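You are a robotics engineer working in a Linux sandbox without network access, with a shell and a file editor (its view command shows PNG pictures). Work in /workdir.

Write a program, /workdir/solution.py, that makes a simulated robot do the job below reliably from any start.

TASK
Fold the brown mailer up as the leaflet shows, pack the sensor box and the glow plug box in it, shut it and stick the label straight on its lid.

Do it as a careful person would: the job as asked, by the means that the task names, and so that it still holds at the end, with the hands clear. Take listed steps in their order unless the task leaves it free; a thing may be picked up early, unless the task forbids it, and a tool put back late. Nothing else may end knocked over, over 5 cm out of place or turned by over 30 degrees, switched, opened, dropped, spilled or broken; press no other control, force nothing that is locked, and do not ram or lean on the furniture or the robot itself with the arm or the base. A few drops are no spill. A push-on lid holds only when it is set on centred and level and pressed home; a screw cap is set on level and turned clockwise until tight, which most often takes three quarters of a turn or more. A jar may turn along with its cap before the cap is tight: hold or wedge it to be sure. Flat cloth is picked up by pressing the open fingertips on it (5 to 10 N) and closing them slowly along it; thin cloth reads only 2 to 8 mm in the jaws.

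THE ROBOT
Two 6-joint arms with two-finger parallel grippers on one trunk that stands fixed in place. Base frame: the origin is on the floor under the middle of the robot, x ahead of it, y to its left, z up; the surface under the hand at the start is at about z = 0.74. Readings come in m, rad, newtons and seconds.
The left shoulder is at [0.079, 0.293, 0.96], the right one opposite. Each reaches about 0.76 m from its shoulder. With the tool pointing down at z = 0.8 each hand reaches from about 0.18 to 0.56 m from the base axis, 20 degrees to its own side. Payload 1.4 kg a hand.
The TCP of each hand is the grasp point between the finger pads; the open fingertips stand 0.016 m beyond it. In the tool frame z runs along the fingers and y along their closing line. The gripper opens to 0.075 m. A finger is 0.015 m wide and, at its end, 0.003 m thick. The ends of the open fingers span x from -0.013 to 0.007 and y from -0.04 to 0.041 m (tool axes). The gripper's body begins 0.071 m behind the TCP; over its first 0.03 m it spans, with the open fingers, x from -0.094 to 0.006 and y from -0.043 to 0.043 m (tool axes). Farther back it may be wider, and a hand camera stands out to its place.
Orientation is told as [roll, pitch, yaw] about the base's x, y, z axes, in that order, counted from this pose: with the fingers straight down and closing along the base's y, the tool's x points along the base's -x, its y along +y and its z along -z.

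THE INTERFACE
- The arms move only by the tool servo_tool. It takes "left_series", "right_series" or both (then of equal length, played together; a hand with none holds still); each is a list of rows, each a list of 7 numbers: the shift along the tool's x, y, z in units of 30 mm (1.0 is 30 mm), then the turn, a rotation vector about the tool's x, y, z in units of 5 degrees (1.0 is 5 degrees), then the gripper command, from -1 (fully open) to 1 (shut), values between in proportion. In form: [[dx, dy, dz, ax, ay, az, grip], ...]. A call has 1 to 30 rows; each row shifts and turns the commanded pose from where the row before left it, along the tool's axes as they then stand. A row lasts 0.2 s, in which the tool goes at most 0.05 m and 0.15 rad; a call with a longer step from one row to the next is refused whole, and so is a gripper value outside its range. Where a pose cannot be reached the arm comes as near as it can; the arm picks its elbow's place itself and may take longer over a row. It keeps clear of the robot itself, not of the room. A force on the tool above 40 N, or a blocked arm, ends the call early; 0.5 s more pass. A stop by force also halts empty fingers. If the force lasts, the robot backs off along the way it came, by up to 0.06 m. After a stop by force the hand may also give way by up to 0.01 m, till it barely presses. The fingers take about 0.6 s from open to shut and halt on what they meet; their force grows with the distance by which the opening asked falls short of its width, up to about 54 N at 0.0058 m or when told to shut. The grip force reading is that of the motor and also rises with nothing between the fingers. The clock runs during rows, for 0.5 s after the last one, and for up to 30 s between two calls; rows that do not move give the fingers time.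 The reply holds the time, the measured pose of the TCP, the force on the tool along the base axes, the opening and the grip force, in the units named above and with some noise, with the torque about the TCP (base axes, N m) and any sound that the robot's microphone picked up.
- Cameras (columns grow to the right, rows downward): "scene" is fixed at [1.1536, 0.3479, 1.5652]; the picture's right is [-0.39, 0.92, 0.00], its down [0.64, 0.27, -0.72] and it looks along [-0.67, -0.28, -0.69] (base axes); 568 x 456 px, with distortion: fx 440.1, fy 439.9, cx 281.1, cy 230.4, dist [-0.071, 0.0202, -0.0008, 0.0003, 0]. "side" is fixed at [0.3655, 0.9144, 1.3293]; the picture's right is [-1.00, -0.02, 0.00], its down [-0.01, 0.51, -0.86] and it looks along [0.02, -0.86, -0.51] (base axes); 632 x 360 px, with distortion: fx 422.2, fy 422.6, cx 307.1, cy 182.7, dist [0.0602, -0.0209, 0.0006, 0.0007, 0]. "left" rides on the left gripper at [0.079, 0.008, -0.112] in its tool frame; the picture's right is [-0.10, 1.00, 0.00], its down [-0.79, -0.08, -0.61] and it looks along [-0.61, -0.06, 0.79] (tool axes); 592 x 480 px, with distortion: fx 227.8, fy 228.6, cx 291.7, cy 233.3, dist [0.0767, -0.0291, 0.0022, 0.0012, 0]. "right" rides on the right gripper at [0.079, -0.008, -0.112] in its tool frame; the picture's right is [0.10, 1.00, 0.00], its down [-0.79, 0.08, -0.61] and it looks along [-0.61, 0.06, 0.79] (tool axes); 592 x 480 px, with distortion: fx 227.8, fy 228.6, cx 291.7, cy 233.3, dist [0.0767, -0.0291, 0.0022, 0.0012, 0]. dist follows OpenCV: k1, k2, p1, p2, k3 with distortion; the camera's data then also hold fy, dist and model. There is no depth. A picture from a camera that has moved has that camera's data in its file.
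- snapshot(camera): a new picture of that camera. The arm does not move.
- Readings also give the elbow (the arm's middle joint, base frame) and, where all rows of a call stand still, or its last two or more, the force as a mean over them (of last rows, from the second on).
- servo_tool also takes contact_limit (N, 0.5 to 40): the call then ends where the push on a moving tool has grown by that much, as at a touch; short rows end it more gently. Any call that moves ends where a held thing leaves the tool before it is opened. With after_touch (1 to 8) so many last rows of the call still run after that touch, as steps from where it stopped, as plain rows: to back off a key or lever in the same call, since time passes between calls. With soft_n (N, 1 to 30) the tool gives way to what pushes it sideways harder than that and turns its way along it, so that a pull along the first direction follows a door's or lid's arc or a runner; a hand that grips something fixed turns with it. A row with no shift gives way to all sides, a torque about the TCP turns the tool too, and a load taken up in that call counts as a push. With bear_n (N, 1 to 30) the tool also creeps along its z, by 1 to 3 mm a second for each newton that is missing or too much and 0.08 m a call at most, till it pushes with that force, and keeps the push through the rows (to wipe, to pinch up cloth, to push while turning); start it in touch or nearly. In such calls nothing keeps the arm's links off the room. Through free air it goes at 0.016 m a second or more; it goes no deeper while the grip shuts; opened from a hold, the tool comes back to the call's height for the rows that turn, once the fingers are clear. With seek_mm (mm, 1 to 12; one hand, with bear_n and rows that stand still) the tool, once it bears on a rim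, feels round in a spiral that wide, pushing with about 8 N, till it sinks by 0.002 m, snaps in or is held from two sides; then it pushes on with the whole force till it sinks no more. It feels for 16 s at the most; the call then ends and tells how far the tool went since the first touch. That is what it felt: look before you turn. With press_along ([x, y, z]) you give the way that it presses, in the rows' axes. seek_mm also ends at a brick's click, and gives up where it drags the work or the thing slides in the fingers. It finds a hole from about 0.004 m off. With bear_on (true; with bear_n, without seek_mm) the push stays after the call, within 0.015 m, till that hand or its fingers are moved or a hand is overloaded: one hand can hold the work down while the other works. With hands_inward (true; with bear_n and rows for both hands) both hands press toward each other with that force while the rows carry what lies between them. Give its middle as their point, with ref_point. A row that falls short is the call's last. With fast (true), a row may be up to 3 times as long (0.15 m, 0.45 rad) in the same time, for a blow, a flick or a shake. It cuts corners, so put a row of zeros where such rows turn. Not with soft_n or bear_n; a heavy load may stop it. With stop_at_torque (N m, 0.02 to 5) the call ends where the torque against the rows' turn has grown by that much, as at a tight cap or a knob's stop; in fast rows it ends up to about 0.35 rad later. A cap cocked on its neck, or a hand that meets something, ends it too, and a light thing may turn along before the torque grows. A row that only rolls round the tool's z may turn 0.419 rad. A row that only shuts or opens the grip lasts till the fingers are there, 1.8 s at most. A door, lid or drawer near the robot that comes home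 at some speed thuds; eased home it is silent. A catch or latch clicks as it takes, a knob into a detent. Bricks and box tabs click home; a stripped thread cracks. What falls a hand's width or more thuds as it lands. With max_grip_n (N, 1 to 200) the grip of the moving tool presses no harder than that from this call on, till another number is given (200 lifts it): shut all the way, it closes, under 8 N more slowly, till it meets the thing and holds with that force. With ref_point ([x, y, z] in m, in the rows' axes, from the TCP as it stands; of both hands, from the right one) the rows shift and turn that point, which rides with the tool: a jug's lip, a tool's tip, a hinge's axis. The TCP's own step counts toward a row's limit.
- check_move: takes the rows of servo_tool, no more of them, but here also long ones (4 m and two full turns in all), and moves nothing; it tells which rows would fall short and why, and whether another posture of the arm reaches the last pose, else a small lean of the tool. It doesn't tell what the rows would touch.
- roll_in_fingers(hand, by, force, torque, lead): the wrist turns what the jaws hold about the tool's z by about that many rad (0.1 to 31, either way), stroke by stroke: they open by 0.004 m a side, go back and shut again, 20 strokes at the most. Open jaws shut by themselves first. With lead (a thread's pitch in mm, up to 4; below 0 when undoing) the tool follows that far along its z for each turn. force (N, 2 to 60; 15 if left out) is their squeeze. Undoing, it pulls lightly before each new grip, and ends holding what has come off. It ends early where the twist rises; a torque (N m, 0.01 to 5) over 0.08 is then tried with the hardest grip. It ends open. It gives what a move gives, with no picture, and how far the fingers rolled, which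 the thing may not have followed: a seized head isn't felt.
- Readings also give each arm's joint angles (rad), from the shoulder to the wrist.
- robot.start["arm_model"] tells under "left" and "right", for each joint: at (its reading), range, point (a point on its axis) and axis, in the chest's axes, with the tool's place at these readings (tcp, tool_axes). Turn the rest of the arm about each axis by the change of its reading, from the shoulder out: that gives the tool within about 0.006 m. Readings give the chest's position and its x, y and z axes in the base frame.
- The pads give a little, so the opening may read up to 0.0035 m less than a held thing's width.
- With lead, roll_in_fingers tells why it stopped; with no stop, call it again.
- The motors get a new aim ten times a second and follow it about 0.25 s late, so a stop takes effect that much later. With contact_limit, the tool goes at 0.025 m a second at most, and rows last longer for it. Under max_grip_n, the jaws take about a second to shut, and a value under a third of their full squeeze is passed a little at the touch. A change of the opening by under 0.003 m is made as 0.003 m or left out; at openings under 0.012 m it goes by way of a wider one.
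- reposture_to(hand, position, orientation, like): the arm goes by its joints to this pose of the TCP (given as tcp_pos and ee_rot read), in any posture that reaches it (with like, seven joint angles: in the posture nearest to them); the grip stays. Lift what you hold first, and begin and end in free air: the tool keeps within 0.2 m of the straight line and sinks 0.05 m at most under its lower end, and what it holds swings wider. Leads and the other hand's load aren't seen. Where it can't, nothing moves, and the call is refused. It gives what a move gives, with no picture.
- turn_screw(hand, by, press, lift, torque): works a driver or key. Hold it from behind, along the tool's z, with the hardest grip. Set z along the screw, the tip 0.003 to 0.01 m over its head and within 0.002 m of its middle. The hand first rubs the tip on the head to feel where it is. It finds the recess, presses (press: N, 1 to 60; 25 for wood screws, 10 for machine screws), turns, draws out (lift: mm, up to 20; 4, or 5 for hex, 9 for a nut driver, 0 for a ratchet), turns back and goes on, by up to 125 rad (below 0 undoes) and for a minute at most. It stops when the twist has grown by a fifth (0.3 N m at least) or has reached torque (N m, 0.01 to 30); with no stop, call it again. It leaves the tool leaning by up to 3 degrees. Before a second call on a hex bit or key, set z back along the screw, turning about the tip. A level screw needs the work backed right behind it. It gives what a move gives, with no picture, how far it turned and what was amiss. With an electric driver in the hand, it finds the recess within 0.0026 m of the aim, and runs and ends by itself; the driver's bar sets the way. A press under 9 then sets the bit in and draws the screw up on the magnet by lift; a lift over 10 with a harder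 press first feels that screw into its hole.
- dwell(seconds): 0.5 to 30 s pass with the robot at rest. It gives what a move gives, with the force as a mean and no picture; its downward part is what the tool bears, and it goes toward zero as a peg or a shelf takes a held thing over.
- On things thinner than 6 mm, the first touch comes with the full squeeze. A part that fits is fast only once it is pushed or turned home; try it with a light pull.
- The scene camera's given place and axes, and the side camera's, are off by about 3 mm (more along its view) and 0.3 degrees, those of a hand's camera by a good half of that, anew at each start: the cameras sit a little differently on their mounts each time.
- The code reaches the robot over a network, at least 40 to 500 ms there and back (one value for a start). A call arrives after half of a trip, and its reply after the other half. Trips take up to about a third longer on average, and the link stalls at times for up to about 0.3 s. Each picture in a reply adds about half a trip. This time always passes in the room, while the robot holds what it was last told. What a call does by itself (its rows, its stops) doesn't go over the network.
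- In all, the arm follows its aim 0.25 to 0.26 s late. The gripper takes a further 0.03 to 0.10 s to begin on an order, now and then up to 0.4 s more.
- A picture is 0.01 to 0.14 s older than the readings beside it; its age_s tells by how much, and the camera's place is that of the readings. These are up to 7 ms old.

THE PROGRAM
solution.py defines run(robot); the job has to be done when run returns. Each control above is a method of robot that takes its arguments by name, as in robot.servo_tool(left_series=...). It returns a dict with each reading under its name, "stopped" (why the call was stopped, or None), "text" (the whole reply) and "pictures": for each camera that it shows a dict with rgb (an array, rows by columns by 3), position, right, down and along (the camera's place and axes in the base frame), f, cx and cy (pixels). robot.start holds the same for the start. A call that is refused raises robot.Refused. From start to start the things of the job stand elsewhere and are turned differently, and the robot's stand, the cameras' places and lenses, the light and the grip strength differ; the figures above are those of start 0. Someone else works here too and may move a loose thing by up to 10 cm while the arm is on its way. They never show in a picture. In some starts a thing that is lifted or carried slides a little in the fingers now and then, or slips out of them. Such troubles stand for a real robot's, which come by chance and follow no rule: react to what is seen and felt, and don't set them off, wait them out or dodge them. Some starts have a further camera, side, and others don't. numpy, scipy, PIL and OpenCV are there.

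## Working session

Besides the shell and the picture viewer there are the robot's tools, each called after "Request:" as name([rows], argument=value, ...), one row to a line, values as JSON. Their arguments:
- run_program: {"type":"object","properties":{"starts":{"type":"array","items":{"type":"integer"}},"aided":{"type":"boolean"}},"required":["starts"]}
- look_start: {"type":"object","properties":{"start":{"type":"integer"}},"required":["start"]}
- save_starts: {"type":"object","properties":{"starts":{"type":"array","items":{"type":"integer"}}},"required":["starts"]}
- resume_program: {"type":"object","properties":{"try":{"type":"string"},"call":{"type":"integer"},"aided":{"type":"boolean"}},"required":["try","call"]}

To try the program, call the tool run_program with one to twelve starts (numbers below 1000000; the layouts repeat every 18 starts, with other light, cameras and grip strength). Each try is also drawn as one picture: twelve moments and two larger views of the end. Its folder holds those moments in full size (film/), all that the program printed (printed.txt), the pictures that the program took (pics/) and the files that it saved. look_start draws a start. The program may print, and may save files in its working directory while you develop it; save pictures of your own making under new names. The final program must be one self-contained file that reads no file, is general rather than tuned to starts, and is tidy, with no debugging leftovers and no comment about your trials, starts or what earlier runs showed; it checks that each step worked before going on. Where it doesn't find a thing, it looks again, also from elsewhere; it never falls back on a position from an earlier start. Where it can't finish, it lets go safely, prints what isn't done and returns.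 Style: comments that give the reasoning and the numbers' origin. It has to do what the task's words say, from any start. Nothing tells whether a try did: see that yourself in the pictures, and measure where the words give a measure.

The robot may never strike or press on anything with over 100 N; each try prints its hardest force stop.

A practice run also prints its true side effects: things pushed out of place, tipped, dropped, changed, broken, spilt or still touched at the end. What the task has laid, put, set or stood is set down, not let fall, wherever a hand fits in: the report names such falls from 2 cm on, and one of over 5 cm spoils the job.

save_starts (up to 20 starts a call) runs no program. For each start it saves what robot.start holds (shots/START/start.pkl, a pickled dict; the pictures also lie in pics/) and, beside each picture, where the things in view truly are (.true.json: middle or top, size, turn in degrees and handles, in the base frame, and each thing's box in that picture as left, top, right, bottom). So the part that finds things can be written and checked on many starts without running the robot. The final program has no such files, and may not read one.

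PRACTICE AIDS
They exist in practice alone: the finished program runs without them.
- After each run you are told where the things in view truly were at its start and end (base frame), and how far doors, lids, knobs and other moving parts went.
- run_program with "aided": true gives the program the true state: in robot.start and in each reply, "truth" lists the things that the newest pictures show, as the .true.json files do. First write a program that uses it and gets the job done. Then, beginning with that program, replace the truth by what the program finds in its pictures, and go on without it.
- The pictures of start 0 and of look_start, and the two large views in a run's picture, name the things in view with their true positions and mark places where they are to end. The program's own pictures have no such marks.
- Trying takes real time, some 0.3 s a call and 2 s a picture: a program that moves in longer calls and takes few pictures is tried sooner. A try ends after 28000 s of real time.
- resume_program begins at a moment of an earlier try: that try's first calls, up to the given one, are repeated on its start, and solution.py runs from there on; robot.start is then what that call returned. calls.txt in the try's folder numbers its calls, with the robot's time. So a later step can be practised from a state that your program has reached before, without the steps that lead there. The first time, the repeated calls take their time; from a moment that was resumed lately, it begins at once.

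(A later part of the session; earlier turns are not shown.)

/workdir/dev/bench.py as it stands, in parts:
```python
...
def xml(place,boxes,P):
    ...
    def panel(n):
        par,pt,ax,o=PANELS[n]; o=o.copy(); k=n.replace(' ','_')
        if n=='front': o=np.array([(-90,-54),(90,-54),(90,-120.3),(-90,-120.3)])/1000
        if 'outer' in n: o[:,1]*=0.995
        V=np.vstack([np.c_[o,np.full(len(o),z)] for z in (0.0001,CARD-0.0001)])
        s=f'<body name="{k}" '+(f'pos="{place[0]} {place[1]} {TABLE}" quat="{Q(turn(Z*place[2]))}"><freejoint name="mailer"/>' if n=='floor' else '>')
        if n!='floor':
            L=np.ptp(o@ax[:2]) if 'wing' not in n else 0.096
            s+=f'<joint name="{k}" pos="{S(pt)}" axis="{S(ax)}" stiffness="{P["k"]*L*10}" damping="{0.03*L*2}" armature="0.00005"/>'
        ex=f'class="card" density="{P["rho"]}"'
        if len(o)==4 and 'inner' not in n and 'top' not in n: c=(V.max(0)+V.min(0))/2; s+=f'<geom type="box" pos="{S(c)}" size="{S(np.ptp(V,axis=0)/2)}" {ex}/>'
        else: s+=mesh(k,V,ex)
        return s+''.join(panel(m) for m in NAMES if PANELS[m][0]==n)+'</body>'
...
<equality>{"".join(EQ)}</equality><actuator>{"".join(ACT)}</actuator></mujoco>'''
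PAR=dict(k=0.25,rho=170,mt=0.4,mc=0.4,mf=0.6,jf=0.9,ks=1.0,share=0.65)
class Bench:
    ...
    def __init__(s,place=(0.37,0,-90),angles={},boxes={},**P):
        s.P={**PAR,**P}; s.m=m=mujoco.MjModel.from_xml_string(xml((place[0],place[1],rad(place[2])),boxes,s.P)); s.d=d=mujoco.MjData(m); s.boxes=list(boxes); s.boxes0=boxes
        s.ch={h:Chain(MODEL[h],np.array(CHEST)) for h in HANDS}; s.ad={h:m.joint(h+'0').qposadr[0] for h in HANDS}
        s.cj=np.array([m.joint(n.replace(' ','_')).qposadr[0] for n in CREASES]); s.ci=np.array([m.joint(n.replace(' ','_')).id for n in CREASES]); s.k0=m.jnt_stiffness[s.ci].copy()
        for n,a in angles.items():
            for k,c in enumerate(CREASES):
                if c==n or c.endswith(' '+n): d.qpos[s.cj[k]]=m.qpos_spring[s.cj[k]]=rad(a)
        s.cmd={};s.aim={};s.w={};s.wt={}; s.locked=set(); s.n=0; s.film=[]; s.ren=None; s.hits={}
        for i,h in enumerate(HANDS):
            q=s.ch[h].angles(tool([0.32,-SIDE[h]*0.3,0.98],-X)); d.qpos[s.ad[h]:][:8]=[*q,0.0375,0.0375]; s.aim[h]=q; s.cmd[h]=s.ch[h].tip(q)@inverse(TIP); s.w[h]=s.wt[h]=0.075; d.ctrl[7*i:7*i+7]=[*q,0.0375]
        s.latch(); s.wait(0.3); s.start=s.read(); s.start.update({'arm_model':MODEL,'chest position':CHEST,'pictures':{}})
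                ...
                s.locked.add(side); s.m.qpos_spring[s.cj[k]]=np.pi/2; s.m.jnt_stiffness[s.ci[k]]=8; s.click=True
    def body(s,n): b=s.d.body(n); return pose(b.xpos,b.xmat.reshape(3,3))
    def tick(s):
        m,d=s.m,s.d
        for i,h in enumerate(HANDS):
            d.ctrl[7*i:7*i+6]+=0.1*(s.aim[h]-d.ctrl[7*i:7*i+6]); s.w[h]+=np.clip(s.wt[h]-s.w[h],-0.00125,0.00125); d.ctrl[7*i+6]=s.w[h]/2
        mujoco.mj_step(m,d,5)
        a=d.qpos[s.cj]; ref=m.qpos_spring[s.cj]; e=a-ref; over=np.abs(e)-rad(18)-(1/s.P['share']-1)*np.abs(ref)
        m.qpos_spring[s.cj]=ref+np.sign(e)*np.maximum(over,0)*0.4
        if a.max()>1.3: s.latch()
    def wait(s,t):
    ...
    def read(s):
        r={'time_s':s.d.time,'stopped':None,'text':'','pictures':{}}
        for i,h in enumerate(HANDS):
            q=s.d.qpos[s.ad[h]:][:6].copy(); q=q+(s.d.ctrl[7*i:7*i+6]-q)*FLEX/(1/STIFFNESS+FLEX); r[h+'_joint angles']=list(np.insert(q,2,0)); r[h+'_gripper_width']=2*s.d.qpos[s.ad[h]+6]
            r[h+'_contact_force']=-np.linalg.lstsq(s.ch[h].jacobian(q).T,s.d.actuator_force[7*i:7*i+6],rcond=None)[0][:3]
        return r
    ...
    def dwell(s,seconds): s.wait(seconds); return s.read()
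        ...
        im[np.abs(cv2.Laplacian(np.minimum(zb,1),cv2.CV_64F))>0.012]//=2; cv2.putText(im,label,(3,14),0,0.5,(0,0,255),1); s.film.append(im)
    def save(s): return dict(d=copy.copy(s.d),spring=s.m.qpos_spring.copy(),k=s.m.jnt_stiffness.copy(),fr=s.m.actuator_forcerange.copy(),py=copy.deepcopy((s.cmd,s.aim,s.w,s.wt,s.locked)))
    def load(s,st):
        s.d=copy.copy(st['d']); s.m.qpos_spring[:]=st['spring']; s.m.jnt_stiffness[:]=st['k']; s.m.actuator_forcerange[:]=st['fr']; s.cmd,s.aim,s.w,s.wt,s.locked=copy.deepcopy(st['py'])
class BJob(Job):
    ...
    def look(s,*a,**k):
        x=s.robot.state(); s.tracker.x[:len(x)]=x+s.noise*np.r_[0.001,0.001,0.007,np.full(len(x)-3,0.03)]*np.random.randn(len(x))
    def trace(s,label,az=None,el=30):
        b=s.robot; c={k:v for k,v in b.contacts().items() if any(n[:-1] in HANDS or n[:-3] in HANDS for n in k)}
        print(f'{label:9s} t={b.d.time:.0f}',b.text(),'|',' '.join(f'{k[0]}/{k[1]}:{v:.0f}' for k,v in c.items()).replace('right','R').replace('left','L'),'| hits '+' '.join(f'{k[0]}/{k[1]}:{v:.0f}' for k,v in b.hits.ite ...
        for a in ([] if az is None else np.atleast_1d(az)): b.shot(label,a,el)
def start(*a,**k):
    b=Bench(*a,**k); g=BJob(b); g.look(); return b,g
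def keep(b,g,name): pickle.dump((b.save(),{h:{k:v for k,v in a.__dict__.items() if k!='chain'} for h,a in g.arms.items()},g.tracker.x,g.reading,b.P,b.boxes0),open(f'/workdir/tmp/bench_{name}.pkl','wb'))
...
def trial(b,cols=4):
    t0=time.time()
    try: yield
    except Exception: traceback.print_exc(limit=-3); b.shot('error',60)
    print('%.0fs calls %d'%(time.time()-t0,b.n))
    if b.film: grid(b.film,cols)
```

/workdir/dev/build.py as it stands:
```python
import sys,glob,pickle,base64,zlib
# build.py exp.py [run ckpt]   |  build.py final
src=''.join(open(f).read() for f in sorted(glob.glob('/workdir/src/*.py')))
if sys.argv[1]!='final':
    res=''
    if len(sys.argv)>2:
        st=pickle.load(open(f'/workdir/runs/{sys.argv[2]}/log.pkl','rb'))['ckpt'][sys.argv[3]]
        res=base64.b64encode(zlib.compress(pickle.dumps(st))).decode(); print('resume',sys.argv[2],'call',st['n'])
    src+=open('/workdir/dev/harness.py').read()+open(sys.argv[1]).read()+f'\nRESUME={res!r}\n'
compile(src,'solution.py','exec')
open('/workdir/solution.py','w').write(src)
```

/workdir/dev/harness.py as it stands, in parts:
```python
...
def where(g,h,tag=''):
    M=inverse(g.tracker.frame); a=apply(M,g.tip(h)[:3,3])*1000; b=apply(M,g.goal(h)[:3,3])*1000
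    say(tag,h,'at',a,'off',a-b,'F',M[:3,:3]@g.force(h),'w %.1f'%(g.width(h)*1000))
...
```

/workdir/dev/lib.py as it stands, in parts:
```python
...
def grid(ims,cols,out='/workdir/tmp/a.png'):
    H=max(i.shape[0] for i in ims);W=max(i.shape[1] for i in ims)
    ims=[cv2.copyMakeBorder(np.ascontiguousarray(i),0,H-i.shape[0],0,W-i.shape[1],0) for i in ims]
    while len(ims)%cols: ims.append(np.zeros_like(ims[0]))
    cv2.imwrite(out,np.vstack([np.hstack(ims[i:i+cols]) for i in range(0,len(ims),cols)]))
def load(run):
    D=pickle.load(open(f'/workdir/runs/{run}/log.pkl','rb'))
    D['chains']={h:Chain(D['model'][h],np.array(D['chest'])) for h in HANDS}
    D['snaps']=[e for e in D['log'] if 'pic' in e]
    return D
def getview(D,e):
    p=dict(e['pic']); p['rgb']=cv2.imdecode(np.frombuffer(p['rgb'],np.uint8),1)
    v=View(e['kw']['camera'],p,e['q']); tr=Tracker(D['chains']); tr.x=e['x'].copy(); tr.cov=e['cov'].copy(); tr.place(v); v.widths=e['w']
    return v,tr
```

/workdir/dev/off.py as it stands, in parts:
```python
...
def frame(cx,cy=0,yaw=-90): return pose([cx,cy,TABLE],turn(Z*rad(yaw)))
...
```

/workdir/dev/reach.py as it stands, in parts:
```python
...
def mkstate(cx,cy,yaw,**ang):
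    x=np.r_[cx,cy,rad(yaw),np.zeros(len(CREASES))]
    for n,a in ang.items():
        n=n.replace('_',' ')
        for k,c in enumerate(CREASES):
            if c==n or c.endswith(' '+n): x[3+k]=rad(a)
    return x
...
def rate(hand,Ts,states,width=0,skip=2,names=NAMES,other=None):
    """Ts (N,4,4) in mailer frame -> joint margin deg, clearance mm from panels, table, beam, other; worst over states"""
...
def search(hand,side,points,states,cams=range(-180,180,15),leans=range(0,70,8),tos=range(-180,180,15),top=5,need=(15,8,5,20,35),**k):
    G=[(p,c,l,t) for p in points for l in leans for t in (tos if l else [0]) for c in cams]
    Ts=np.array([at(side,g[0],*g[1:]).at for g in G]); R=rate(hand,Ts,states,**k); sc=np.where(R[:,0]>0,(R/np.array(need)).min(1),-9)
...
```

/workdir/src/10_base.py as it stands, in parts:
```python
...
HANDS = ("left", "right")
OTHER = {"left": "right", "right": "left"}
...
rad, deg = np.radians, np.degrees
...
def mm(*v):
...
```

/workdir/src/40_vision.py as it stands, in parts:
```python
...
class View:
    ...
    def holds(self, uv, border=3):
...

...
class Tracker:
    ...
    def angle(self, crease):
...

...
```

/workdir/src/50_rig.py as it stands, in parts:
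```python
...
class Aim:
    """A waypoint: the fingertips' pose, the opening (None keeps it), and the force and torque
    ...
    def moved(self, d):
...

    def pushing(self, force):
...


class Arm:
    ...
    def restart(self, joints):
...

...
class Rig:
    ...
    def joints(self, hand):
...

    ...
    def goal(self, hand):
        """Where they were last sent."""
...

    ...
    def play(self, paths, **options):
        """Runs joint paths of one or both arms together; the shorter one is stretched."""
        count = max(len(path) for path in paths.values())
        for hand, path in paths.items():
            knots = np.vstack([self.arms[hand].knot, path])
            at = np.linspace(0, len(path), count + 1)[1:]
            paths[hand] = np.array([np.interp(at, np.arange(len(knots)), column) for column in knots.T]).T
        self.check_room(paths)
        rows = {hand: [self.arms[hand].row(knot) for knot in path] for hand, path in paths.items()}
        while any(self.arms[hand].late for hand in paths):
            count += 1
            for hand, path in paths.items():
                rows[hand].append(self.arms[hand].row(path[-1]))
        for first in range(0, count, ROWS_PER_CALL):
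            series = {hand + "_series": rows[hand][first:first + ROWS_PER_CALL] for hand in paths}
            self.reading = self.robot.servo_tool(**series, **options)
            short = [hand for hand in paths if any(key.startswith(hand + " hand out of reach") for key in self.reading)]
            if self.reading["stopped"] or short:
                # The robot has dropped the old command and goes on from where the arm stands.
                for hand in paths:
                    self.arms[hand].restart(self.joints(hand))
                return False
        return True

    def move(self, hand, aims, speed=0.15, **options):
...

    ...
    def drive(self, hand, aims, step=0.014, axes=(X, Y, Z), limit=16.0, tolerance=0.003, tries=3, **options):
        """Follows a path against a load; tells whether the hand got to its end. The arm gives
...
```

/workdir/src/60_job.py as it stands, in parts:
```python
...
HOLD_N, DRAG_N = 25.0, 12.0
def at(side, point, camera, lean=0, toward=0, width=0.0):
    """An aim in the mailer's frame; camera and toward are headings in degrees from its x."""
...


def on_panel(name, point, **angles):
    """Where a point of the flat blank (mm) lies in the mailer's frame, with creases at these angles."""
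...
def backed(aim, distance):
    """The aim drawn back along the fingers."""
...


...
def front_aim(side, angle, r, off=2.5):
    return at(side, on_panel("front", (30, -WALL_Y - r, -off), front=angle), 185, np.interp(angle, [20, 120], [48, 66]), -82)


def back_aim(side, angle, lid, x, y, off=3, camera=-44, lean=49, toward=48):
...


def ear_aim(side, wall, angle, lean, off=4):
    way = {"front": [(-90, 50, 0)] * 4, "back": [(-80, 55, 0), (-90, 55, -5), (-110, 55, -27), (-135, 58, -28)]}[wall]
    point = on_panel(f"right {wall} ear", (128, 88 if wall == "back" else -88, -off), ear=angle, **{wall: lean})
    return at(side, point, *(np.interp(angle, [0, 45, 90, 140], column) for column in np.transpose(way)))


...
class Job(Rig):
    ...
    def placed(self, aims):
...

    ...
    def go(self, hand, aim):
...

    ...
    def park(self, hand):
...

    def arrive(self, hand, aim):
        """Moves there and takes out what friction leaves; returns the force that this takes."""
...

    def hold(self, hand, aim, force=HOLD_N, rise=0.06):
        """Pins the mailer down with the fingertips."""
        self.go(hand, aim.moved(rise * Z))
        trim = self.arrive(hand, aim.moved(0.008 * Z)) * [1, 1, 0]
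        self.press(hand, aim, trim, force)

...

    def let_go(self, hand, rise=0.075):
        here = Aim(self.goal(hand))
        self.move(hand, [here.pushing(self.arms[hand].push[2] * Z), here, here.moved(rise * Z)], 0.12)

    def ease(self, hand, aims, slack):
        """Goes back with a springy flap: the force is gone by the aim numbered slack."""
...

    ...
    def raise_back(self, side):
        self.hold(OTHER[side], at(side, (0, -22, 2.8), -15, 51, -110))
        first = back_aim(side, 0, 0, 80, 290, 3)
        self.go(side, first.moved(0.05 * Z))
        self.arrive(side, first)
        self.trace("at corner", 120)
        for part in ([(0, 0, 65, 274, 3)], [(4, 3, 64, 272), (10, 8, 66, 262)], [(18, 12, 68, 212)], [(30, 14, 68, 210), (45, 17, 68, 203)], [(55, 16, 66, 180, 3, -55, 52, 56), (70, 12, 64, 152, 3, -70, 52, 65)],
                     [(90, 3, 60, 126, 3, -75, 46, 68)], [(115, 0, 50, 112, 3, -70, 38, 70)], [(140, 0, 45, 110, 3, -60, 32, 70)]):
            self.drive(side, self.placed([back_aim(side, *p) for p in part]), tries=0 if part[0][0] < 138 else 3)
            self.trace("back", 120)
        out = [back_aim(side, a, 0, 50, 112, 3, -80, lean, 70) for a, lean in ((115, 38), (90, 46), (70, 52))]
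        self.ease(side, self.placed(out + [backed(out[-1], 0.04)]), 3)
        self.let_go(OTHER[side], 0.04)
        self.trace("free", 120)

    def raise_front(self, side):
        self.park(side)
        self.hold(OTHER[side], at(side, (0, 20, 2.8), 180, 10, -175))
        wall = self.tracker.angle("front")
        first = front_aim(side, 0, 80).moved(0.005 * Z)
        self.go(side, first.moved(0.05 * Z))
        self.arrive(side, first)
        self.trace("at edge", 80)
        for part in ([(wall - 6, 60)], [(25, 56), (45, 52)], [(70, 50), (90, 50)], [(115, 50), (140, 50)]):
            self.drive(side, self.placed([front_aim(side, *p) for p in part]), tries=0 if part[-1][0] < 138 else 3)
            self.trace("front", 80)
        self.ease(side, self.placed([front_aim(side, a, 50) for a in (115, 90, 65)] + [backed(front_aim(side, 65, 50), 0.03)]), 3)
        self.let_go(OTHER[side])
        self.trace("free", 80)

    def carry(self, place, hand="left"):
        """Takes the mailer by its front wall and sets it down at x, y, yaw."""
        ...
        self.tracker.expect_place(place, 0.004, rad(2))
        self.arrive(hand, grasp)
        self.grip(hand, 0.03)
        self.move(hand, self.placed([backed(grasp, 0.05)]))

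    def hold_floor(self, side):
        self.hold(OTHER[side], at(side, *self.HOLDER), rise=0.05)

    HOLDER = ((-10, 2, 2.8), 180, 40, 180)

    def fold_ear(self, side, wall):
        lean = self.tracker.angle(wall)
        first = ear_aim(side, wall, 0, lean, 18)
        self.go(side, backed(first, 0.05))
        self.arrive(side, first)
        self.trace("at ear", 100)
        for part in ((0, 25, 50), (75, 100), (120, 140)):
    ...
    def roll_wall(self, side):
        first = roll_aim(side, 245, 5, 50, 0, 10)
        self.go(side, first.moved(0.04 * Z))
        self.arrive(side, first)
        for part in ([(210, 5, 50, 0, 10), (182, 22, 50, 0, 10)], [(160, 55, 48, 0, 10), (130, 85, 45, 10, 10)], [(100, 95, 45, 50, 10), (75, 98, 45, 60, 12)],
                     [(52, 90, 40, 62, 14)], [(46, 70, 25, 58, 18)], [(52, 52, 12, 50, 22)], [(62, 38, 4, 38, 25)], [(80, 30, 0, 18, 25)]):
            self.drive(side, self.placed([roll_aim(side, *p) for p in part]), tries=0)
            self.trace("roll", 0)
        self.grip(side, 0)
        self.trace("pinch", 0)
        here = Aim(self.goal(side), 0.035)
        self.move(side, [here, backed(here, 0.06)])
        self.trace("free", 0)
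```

View /workdir/tmp/a.png

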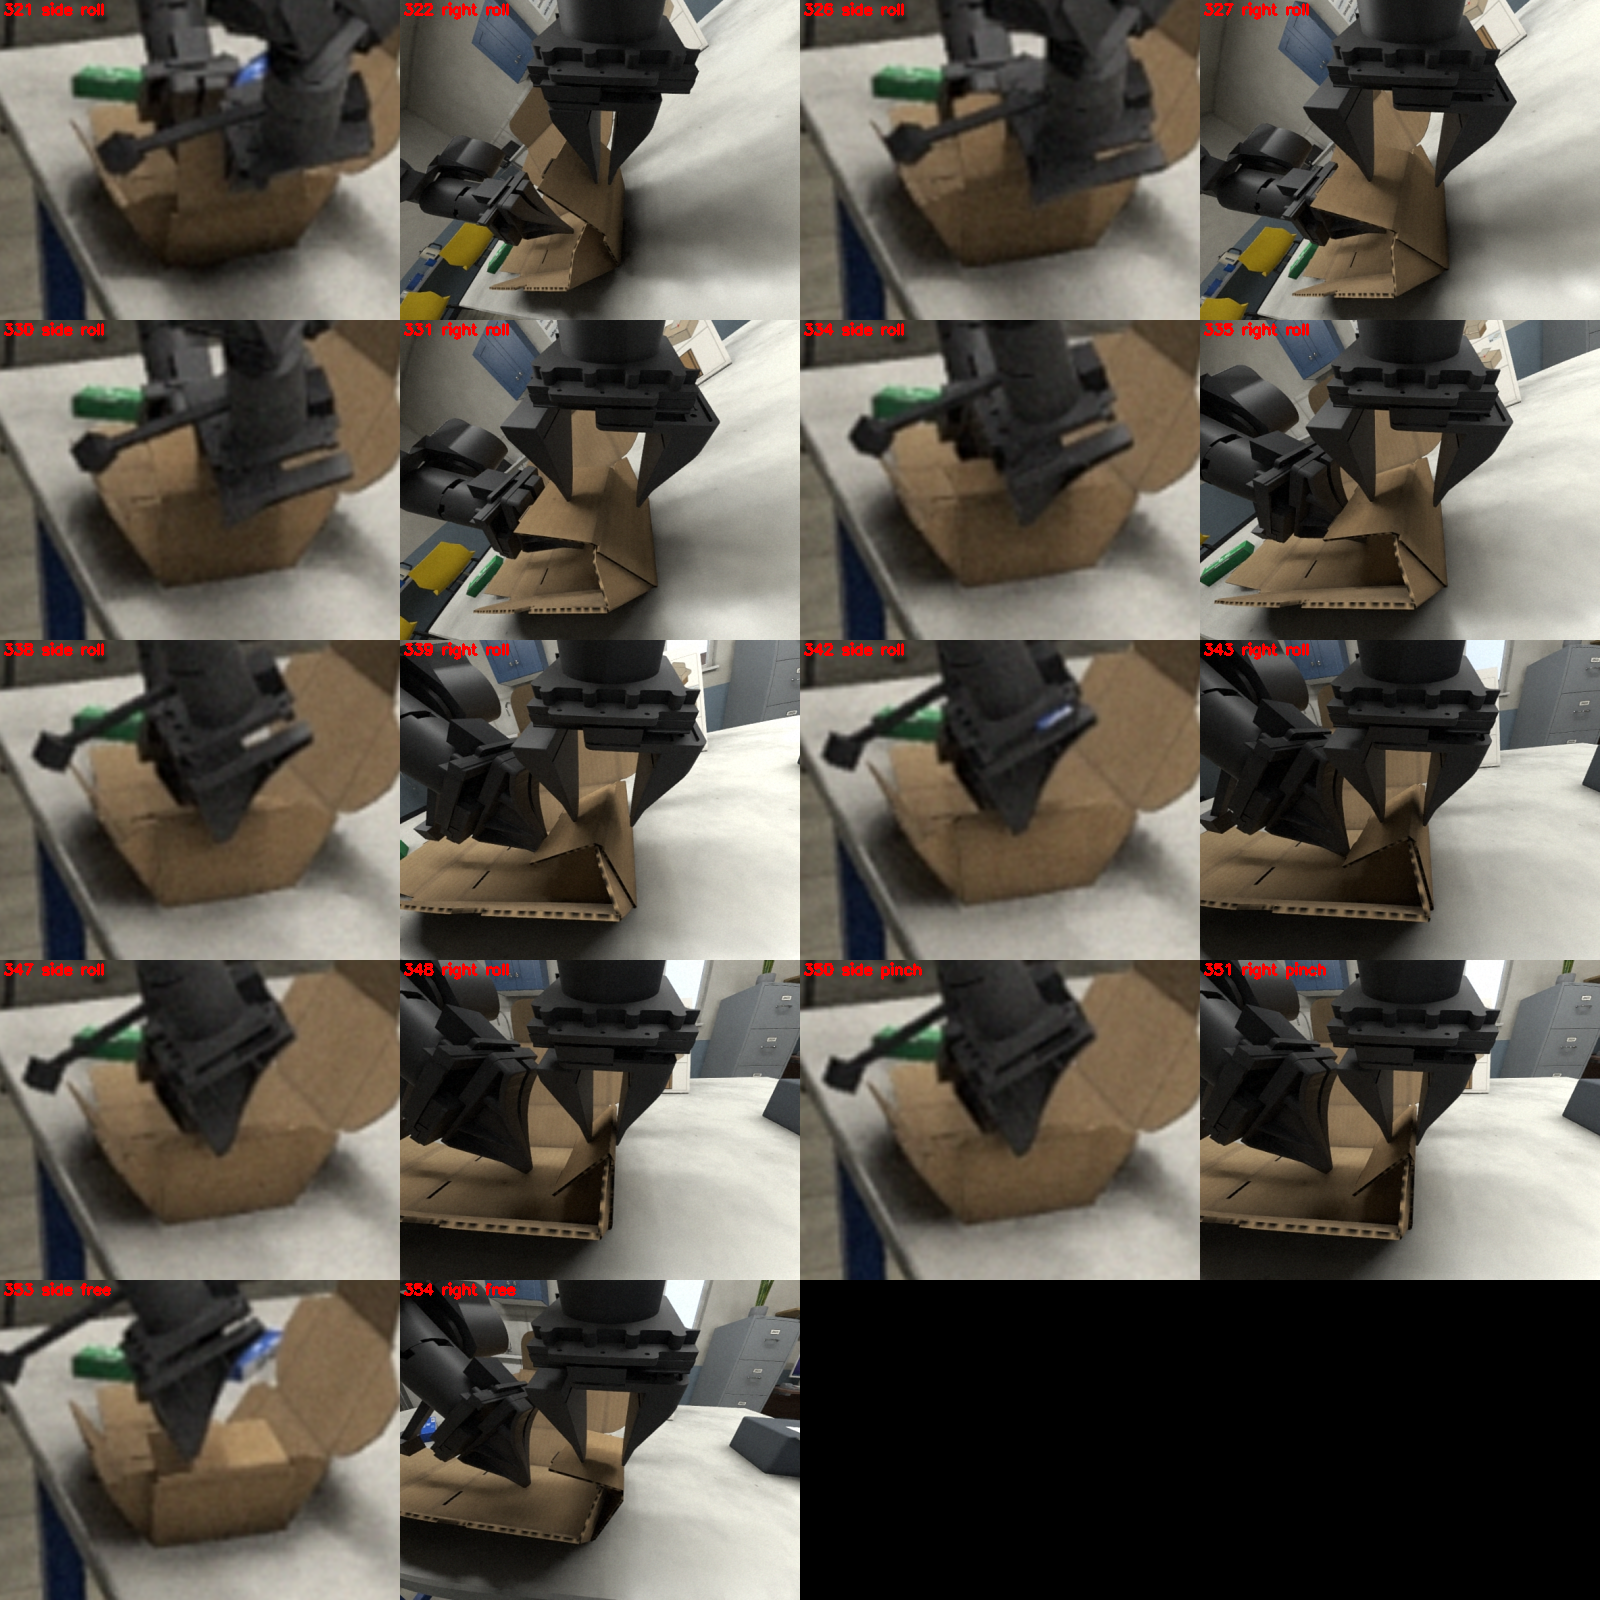

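```bash
cd /workdir && cat > tmp/r1.py <<'E'
import sys; sys.path.insert(0,'/workdir/dev')
from reach import *
H=at('right',(-163,0,2.8),-90,30,180)
PL=((0.39,0.10,-90),(0.39,0.02,-90))
print('holder',rate('left',H.at[None],[mkstate(*p,front=74,back=b,inner=16) for p in PL for b in (70,100,130,160)],skip=3).round())
for a,lid,fr in ((60,4,74),(100,4,74),(135,0,74),(165,-25,60)):
    S=[mkstate(*p,front=fr,back=a,lid=lid,tuck=18,inner=16) for p in PL]; p=tuple(int(v) for v in on_panel('back',(70,54+50,-5),back=a))
    print('back',a,p,[rate('right',at('right',p,*o).at[None],S,skip=2,other=H).round()[0].astype(int)[:3] for o in ((-80,55,15),(-45,50,20),(-45,40,30),(0,30,45))])
    search('right','right',[p],S,leans=range(10,74,6),tos=range(-30,121,10),top=3,skip=2,other=H,need=(20,6,10,30,40))
for a in (60,100,135,165):
    S=[mkstate(*p,front=a,back=b,tuck=18,inner=16) for p in PL for b in (80,100)]; p=tuple(int(v) for v in on_panel('front',(40,-54-52,-5),front=a))
    print('front',a,p,[rate('right',at('right',p,*o).at[None],S,skip=2,other=H).round()[0].astype(int)[:4] for o in ((0,45,-90),(0,30,-90),(-90,45,-90),(-135,40,-70))])
    search('right','right',[p],S,leans=range(10,74,6),tos=range(-150,31,10),top=2,skip=2,other=H,need=(20,6,10,30,40))
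E
python3 tmp/r1.py | sed 's/array//g'
```

```text
holder [[ 51.  14.  21. 122. 999.]]
back 60 (70, 84, 41) [([ 27, -17,  41]), ([-57, 999, 999]), ([-57, 999, 999]), ([-57, 999, 999])]
  0.49 ((70, 84, 41), 45, 40, -30) [ 18   3  54 190 195]
  0.48 ((70, 84, 41), 30, 40, -30) [ 33   3  55 199 190]
  0.48 ((70, 84, 41), 45, 46, -30) [ 19   3  52 170 202]
back 100 (70, 51, 51) [([33,  4, 51]), ([29,  6, 61]), ([-57, 999, 999]), ([-57, 999, 999])]
  0.99 ((70, 51, 51), -135, 40, 30) [ 20   6  36 200 230]
  0.98 ((70, 51, 51), -60, 52, 20) [ 27   6  60 208 233]
  0.98 ((70, 51, 51), -75, 52, 20) [ 27   6  55 205 232]
back 135 (70, 23, 41) [([33, 12, 41]), ([38, 15, 51]), ([24, 19, 55]), ([ 7, 21, 58])]
  2.51 ((70, 23, 41), -45, 34, 10) [ 50  15  57 182 200]
  2.50 ((70, 23, 41), -60, 34, 10) [ 50  15  57 170 208]
  2.50 ((70, 23, 41), -90, 34, 10) [ 50  15  56 164 232]
back 165 (70, 7, 20) [([33, 13, 20]), ([38, 16, 30]), ([33, 20, 34]), ([18, 23, 37])]
  3.35 ((70, 7, 20), -30, 28, -10) [ 67  20  38 162 181]
  3.33 ((70, 7, 20), -45, 28, -10) [ 67  20  38 144 187]
  3.31 ((70, 7, 20), -15, 28, -10) [ 66  20  38 181 177]
front 60 (40, -85, 43) [([45, 10, 54, 18]), ([56,  7, 60, 56]), ([ 44,   9,  55, -30]), ([20,  6, 57, -9])]
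  1.27 ((40, -85, 43), 0, 40, -70) [ 41   8  56  38 169]
  1.24 ((40, -85, 43), 0, 34, -90) [ 56   7  58  45 146]
front 100 (40, -51, 53) [([46, 20, 64, 46]), ([55, 16, 70, 89]), ([48, 19, 65,  0]), ([24, 12, 67, 25])]
  2.72 ((40, -51, 53), 0, 34, -80) [ 55  17  68  81 137]
  2.64 ((40, -51, 53), 0, 34, -90) [ 57  17  68  79 129]
front 135 (40, -21, 42) [([48, 25, 53, 60]), ([ 56,  24,  59, 108]), ([50, 23, 54, 30]), ([28, 16, 56, 52])]
  3.08 ((40, -21, 42), 15, 22, -60) [ 62  21  61 112 129]
  3.06 ((40, -21, 42), -15, 28, -70) [ 61  23  59 112 127]
front 165 (40, -5, 21) [([48, 21, 32, 65]), ([ 59,  25,  38, 111]), ([51, 11, 33, 47]), ([29,  4, 35, 68])]
  2.96 ((40, -5, 21), 15, 28, -70) [ 59  25  38 112 120]
  2.92 ((40, -5, 21), -15, 34, -80) [ 61  24  37 111 117]
```

```bash
cd /workdir && cat > dev/x8.py <<'E'
def over_aim(wall,a,off=3):
    if wall=='front': return at('right',on_panel('front',(40,-106,-off),front=a),0,np.interp(a,[60,165],[38,26]),-78)
    k=[np.interp(a,[65,100,135,170],c) for c in np.transpose([(88,-80,55,12),(80,-70,50,15),(70,-50,35,10),(65,-40,28,0)])]
    return at('right',on_panel('back',(k[0],104,-off),back=a),*k[1:])
def over(g,wall,peak,dwell=0,down=95):
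    a0=g.tracker.angle(wall); first=over_aim(wall,a0,18)
    g.go('right',backed(first,0.04)); g.arrive('right',first)
    g.drive('right',g.placed([over_aim(wall,a) for a in np.linspace(a0,peak,6)]),tries=2)
    if dwell: g.robot.dwell(seconds=dwell)
    g.trace('peak '+wall,100)
    out=[over_aim(wall,a) for a in np.linspace(peak,a0,6)[1:]]
    g.ease('right',g.placed(out+[over_aim(wall,a0,15),backed(first,0.05)]),3); g.look('right')
def back_out(g,wall,to):
    sg=-1 if wall=='front' else 1; a0=g.tracker.angle(wall)
    aim=lambda a,off=4: at('right',on_panel(wall,(30,sg*(54+56),2.8+off),**{wall:a}),0,max(0,a0-70) if wall=='front' else a0-55,-90*sg if wall=='back' else 20)
    g.go('right',backed(aim(a0,14),0.04)); g.arrive('right',aim(a0,14))
    g.drive('right',g.placed([aim(a) for a in np.linspace(a0,to,4)]),tries=1); g.trace('out '+wall,100)
    g.ease('right',g.placed([aim(a0,14),backed(aim(a0,14),0.04)]),1); g.look('right')
def experiment(g):
    g.film=('side',); g.park('left')
    g.hold('left',at('right',(-163,0,2.8),-90,30,180))
    over(g,'back',135,10); over(g,'back',170); ckpt(g,'back170'); back_out(g,'back',80); back_out(g,'back',60); over(g,'back',90)
    over(g,'front',135,10); over(g,'front',172); ckpt(g,'front170'); back_out(g,'front',85); back_out(g,'front',60); over(g,'front',90); ckpt(g,'set')
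E
cat > tmp/b2.py <<'E'
import sys; sys.path.insert(0,'/workdir/dev')
from bench import *
ckpt=lambda *a:None
exec(open('/workdir/dev/x8.py').read())
b,g=start((0.388,0.109,-90),{'front':74,'back':65,'tuck':18,'inner':16})
with trial(b): experiment(g)
E
python3 tmp/b2.py | cut -c1-220;  python3 dev/build.py dev/x8.py 027_start1 turned
```

```text
peak back t=35 (353,124,-101) up 29 tilt 13 front=74 back=95 lid=7 tuck=18 LO=5 LT=7 LI=16 RBE=10 RW=-42 RI=16 | Rtip/R_wing:4 Rtip/R_back_ear:5 L_top/La:9 L_top/Lb:17 | hits righttip/right_wing:10 righttip/right_back_ea
peak back t=57 (321,138,-113) up -0 tilt 0 front=74 back=112 lid=3 tuck=18 LI=16 RW=-141 RI=16 | back/Rb:4 Rtip/R_wing:5 L_outer/La:3 L_outer/Lb:3 L_top/La:7 L_top/Lb:15 | hits righttip/right_wing:6 righttip/right_back_e
7s calls 41
resume 027_start1 call 263Traceback (most recent call last):
  File "/workdir/src/60_job.py", line 82, in go
    self.reach(hand, aim.within(self.tracker.frame))
    ~~~~~~~~~~^^^^^^^^^^^^^^^^^^^^^^^^^^^^^^^^^^^^^^
  File "/workdir/src/60_job.py", line 87, in reach
    self.travel(hand, aim, self.obstacles())
    ~~~~~~~~~~~^^^^^^^^^^^^^^^^^^^^^^^^^^^^^
  File "/workdir/src/50_rig.py", line 225, in travel
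    raise Failed(f"the {hand} hand cannot reach where it has to go")
lib.Failed: the right hand cannot reach where it has to go
```

```bash
cd /workdir && cat > dev/x8.py <<'E'
def up_aim(wall,a,off=5,x=82):
    if wall=='front': return at('right',on_panel('front',(x-10,-95,-off),front=a),-45,45,-50)
    return at('right',on_panel('back',(x,90,-off),back=a),-80,57,10)
def up(g,wall,peak,dwell=0):
    a0=g.tracker.angle(wall); first=up_aim(wall,a0,16)
    g.go('right',backed(first,0.06)); g.arrive('right',first)
    g.drive('right',g.placed([up_aim(wall,a) for a in np.linspace(a0,peak,4)]),tries=1,limit=8)
    if dwell: g.robot.dwell(seconds=dwell)
    g.trace('peak '+wall,100)
    g.ease('right',g.placed([up_aim(wall,a0),first,backed(first,0.06)]),1); g.look('right')
def experiment(g):
    g.film=('right',)
    up(g,'back',92); up(g,'back',92,10); up(g,'front',95); up(g,'front',95,10); ckpt(g,'set')
    g.roll_wall('right')
E
cat > tmp/b2.py <<'E'
import sys; sys.path.insert(0,'/workdir/dev')
from bench import *
ckpt=lambda *a:None
exec(open('/workdir/dev/x8.py').read())
b,g=start((0.388,0.109,-90),{'front':61,'back':53,'tuck':18,'inner':16,'right front ear':66,'right back ear':64})
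with trial(b): g.hold_floor('right'); experiment(g)
E
python3 - <<'E'
s=open('/workdir/src/60_job.py').read()
s=s.replace("[(52, 52, 12, 50, 22)], [(62, 38, 4, 38, 25)], [(80, 30, 0, 18, 25)]):","[(52, 52, 12, 52, 18)], [(60, 38, 6, 40, 18)], [(76, 30, 0, 22, 18)]):")
open('/workdir/src/60_job.py','w').write(s)
E
python3 tmp/b2.py | cut -c1-220;  python3 dev/build.py dev/x8.py 027_start1 ears
```

```text
peak back t=19 (384,110,-91) up -0 tilt 0 front=61 back=71 lid=-16 tuck=18 LI=16 RFE=66 RBE=64 RW=-61 RI=16 | floor/La:14 floor/Lb:15 back/Ra:9 Rtip/R_wing:3 | hits righttip/right_wing:7
peak back t=39 (381,112,-92) up -0 tilt 0 front=61 back=77 lid=-17 tuck=18 LI=16 RFE=66 RBE=64 RW=-60 RI=16 | floor/La:14 floor/Lb:15 back/Ra:8 Rtip/R_wing:3 | hits righttip/right_wing:4
3s calls 24
resume 027_start1 call 302Traceback (most recent call last):
  File "/workdir/src/60_job.py", line 82, in go
    self.reach(hand, aim.within(self.tracker.frame))
    ~~~~~~~~~~^^^^^^^^^^^^^^^^^^^^^^^^^^^^^^^^^^^^^^
  File "/workdir/src/60_job.py", line 87, in reach
    self.travel(hand, aim, self.obstacles())
    ~~~~~~~~~~~^^^^^^^^^^^^^^^^^^^^^^^^^^^^^
  File "/workdir/src/50_rig.py", line 247, in travel
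    raise Blocked(f"the {hand} hand finds no free way")
lib.Blocked: the right hand finds no free way
```

```bash
cd /workdir && cat > tmp/t1.py <<'E'
import sys; sys.path.insert(0,'/workdir/dev')
from lib import *
D=load('027_start1'); ims=[]
for e in D['snaps']:
    if e['n'] in (339,343,351,354):
        v,tr=getview(D,e); im=v.rgb[::-1,::-1,::-1][200:440,150:390]; im=(255*(im/255.)**0.6).astype('u1'); ims.append(cv2.resize(im,None,fx=2.6,fy=2.6,interpolation=cv2.INTER_CUBIC))
grid(ims,2)
for e in D['log']:
    if 338<e['n']<352 and 'time_s' in e['r'] and e['name']=='servo_tool': r=e['r']; print(e['n'],r['right_gripper_width'],r['right_finger_force'],r['right_contact_force'],r['left_contact_force'],r['left_tcp_pos'])
E
python3 tmp/t1.py
```

```text
340 0.0445 0.0 [-3.9, -4.5, 8.6] [-1.1, 0.0, 24.6] [0.3808, 0.134, 0.755]
341 0.0377 1.1 [0.2, -0.9, 1.1] [0.0, -0.1, 1.6] [0.3841, 0.129, 0.7604]
344 0.0312 1.4 [-2.1, -2.7, 4.3] [-0.5, -0.4, 1.5] [0.3845, 0.1295, 0.7601]
345 0.026 17.0 [-3.9, -4.3, 11.4] [0.1, 0.5, 1.4] [0.3846, 0.1296, 0.76]
346 0.0234 50.8 [-5.8, -5.6, 19.5] [0.0, 0.3, 0.5] [0.3849, 0.1299, 0.76]
349 0.0234 50.0 [-5.7, -5.3, 19.7] [0.2, 0.6, 0.6] [0.3849, 0.1299, 0.76]
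```

View /workdir/tmp/a.png

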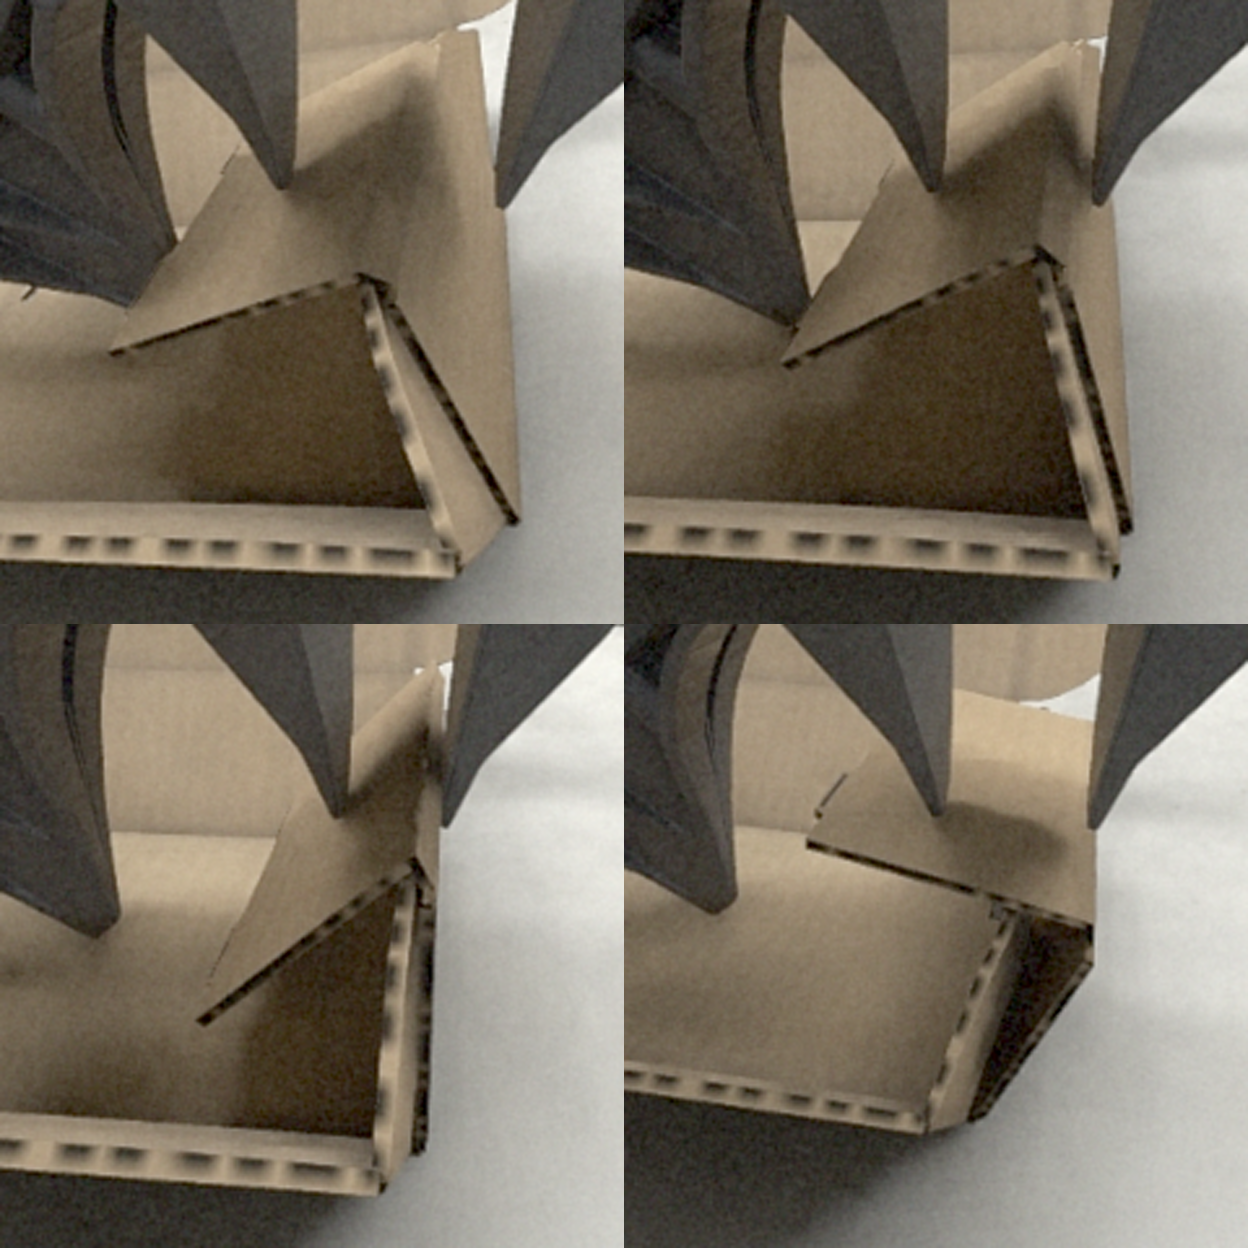

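```bash
cd /workdir && python3 - <<'E'
s=open('dev/bench.py').read()
s=s.replace('''        a=d.qpos[s.cj]; ref=m.qpos_spring[s.cj]; e=a-ref; over=np.abs(e)-rad(18)-(1/s.P['share']-1)*np.abs(ref)
        m.qpos_spring[s.cj]=ref+np.sign(e)*np.maximum(over,0)*0.4
''','''        a=d.qpos[s.cj]; s.peak=np.maximum(s.peak,a); s.crease()
''')
s=s.replace('''    def body(s,n):''','''    def crease(s):
        free=s.m.jnt_stiffness[s.ci]<5; rest=s.P['share']*np.maximum(s.peak-rad(10),0); f=rad(1.5)+0.15*rest
        s.m.qpos_spring[s.cj[free]]=np.maximum(rest-f,0)[free]; s.m.dof_frictionloss[s.m.jnt_dofadr[s.ci]]=s.k0*f
    def body(s,n):''')
s=s.replace('''                if c==n or c.endswith(' '+n): d.qpos[s.cj[k]]=m.qpos_spring[s.cj[k]]=rad(a)
''','''                if c==n or c.endswith(' '+n): d.qpos[s.cj[k]]=rad(a)
        s.peak=np.where(d.qpos[s.cj]>0,d.qpos[s.cj]/s.P['share']+rad(10),0); s.crease()
''')
s=s.replace("PAR=dict(k=0.25,","PAR=dict(k=0.15,").replace("share=0.65","share=0.56")
s=s.replace('armature="0.00005"/>','armature="0.00005" frictionloss="0.01" solreffriction="0.004 1" solimpfriction="0.99 0.999 0.001"/>')
s=s.replace("(s.cmd,s.aim,s.w,s.wt,s.locked)","(s.cmd,s.aim,s.w,s.wt,s.locked,s.peak)").replace("s.cmd,s.aim,s.w,s.wt,s.locked=copy","s.cmd,s.aim,s.w,s.wt,s.locked,s.peak=copy")
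s=s.replace("        if 'outer' in n: o[:,1]*=0.995\n","        if 'outer' in n: o[:,1]*=0.995\n        if 'ear' in n: o=np.array([(a,b) for a in (o[:,0].min(),o[:,0].max()) for b in (o[:,1].min(),o[:,1].max())])\n")
open('dev/bench.py','w').write(s)
s=open('src/50_rig.py').read()
s=s.replace('''                for hand in paths:
                    self.arms[hand].restart(self.joints(hand))
                return False
''','''                holds = {hand: [self.arms[hand].knot] for hand in HANDS if hand not in paths and self.arms[hand].push.any()}
                for hand in HANDS if self.reading["stopped"] else paths:
                    self.arms[hand].restart(self.joints(hand))
                if holds and self.reading["stopped"]:
                    self.play({hand: path * 3 for hand, path in holds.items()})
                return False
''')
open('src/50_rig.py','w').write(s)
s=open('src/60_job.py').read()
s=s.replace("185, np.interp(angle, [20, 120], [48, 66]), -82)","185, np.interp(angle, [20, 120, 165], [48, 66, 60]), -82)")
s=s.replace("at(side, (0, -22, 2.8), -15, 51, -110)","at(side, (0, -32, 2.8), -15, 51, -110)")
s=s.replace("[(140, 0, 45, 110, 3, -60, 32, 70)]):\n            self.drive(side, self.placed([back_aim(side, *p) for p in part]), tries=0 if part[0][0] < 138 else 3)",
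 "[(140, 0, 45, 108, 3, -60, 32, 70)],\n                     [(155, 0, 45, 105, 3, -60, 30, 70)], [(170, 0, 45, 103, 3, -60, 28, 70)]):\n            self.drive(side, self.placed([back_aim(side, *p) for p in part]), tries=0 if part[0][0] < 168 else 3)")
s=s.replace("out = [back_aim(side, a, 0, 50, 112, 3, -80, lean, 70) for a, lean in ((115, 38), (90, 46), (70, 52))]\n        self.ease(side, self.placed(out + [backed(out[-1], 0.04)]), 3)",
 "out = [back_aim(side, a, 0, 50, 108, 3, -70, lean, 70) for a, lean in ((140, 32), (115, 38), (90, 46), (70, 52))]\n        self.ease(side, self.placed(out + [backed(out[-1], 0.04)]), 3)")
s=s.replace("        self.let_go(OTHER[side], 0.04)\n","        self.let_go(OTHER[side], mm(0, -40, 40))\n")
s=s.replace("self.hold(OTHER[side], at(side, (0, 20, 2.8), 180, 10, -175))","self.hold(OTHER[side], at(side, (0, 22, 2.8), 180, 8, -175), way=mm(0, -35, 30))")
s=s.replace("[(115, 50), (140, 50)]):\n            self.drive(side, self.placed([front_aim(side, *p) for p in part]), tries=0 if part[-1][0] < 138 else 3)","[(115, 50), (140, 48)], [(168, 44)]):\n            self.drive(side, self.placed([front_aim(side, *p) for p in part]), tries=0 if part[-1][0] < 160 else 3)")
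s=s.replace("[front_aim(side, a, 50) for a in (115, 90, 65)] + [backed(front_aim(side, 65, 50), 0.03)]), 3)\n        self.let_go(OTHER[side])","[front_aim(side, a, 46) for a in (140, 115, 90, 70)] + [backed(front_aim(side, 70, 46), 0.03)]), 3)\n        self.let_go(OTHER[side], mm(0, -25, 30), mm(0, -50, 85))")
s=s.replace('''    def hold(self, hand, aim, force=HOLD_N, rise=0.06):
        """Pins the mailer down with the fingertips."""
        self.go(hand, aim.moved(rise * Z))
''','''    def hold(self, hand, aim, force=HOLD_N, way=0.06 * Z):
        """Pins the mailer down with the fingertips."""
        self.go(hand, aim.moved(way))
''')
s=s.replace('''    def let_go(self, hand, rise=0.075):
        here = Aim(self.goal(hand))
        self.move(hand, [here.pushing(self.arms[hand].push[2] * Z), here, here.moved(rise * Z)], 0.12)
''','''    def let_go(self, hand, *way):
        here = Aim(self.goal(hand))
        self.move(hand, [here, here.moved(0.01 * Z)] + [here.moved(self.tracker.frame[:3, :3] @ step) for step in way], 0.12)
''')
s=s.replace("at(side, *self.HOLDER), rise=0.05)","at(side, *self.HOLDER), way=mm(0, -6, 50))").replace("HOLDER = ((-10, 2, 2.8)","HOLDER = ((-10, 0, 2.8)")
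s=s.replace("(128, 88 if wall == \"back\" else -88, -off)","(128, 82 if wall == \"back\" else -82, -off)")
open('src/60_job.py','w').write(s)
E
cat > tmp/b1.py <<'E'
import sys; sys.path.insert(0,'/workdir/dev')
from bench import *
b,g=start((0.415,0.065,-26),{'front':15,'tuck':19})
with trial(b):
    g.raise_back('left'); g.look(); b.film=b.film[-4:]; keep(b,g,'back'); g.raise_front('right'); g.look(); keep(b,g,'front')
    g.carry(np.array([0.405,0.10,rad(-90)])); g.look(); keep(b,g,'turned')
E
python3 tmp/b1.py | cut -c1-220 | tail -n 17
```

```text
back      t=34 (415,65,-26) up -0 tilt 0 front=11 back=62 lid=36 tuck=15 | floor/Ra:16 floor/Rb:8 lid/La:2 lid/Lb:1 
back      t=37 (415,65,-26) up -0 tilt 0 front=11 back=85 lid=35 tuck=15 | floor/Ra:16 floor/Rb:8 lid/La:1 lid/Lb:4 
back      t=39 (415,64,-26) up -0 tilt 0 front=11 back=110 lid=14 tuck=15 | floor/Ra:16 floor/Rb:9 back/La:4 back/Lb:2 
back      t=42 (415,64,-26) up -0 tilt 0 front=11 back=135 lid=5 tuck=18 | floor/Ra:16 floor/Rb:8 back/La:5 back/Lb:4 R4/tuck:2 Rtip/R_wing:0 | hits right4/tuck:3 righttip/right_wing:0
back      t=43 (414,63,-25) up -0 tilt 0 front=10 back=144 lid=-14 tuck=17 RW=-10 | floor/Ra:18 floor/Rb:10 R_front_ear/Rtip:1 back/La:6 back/Lb:8 lid/Rtip:0 Rtip/R_wing:2 | hits right4/tuck:3 righttip/right_wing:2 right
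back      t=47 (413,60,-24) up -0 tilt 0 front=7 back=150 lid=-24 tuck=17 LBE=-7 RBE=-7 RW=-9 | floor/Ra:18 floor/Rb:10 R_front_ear/Rtip:1 back/La:10 back/Lb:12 lid/Rtip:1 Rtip/R_wing:2 | hits right_front_ear/righttip:1 
free      t=52 (413,60,-24) up -0 tilt 0 front=8 back=74 lid=11 tuck=16 |  | hits right_front_ear/righttip:0 lid/righttip:1 righttip/right_wing:2 right4/tuck:0
at edge   t=71 (413,60,-24) up -0 tilt 0 front=10 back=67 lid=11 tuck=15 | floor/La:12 floor/Lb:12 
front     t=72 (413,60,-24) up -0 tilt 0 front=11 back=66 lid=11 tuck=15 | table/Ra:1 floor/La:12 floor/Lb:12 front/Ra:1 
front     t=76 (413,61,-24) up -0 tilt 0 front=44 back=66 lid=11 tuck=15 | floor/La:12 floor/Lb:12 front/Ra:3 
front     t=80 (413,61,-24) up -0 tilt 0 front=83 back=65 lid=10 tuck=15 | floor/La:12 floor/Lb:12 front/Ra:0 front/Rb:5 
front     t=83 (419,68,-20) up -0 tilt 0 front=124 back=65 lid=10 tuck=15 | floor/La:11 floor/Lb:10 front/Ra:4 front/Rb:3 
front     t=88 (420,69,-20) up -0 tilt 0 front=146 back=64 lid=10 tuck=15 | floor/La:12 floor/Lb:11 front/Ra:7 front/Rb:2 
free      t=93 (419,68,-20) up -0 tilt 0 front=72 back=64 lid=10 tuck=15 |  
gripped   t=104 (421,71,-20) up 0 tilt 0 front=71 back=63 lid=10 tuck=15 | front/La:54 front/Lb:54 
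carried   t=108 (406,97,-90) up 7 tilt 7 front=64 back=61 lid=8 tuck=15 | front/La:54 front/Lb:54 
9s calls 91
```

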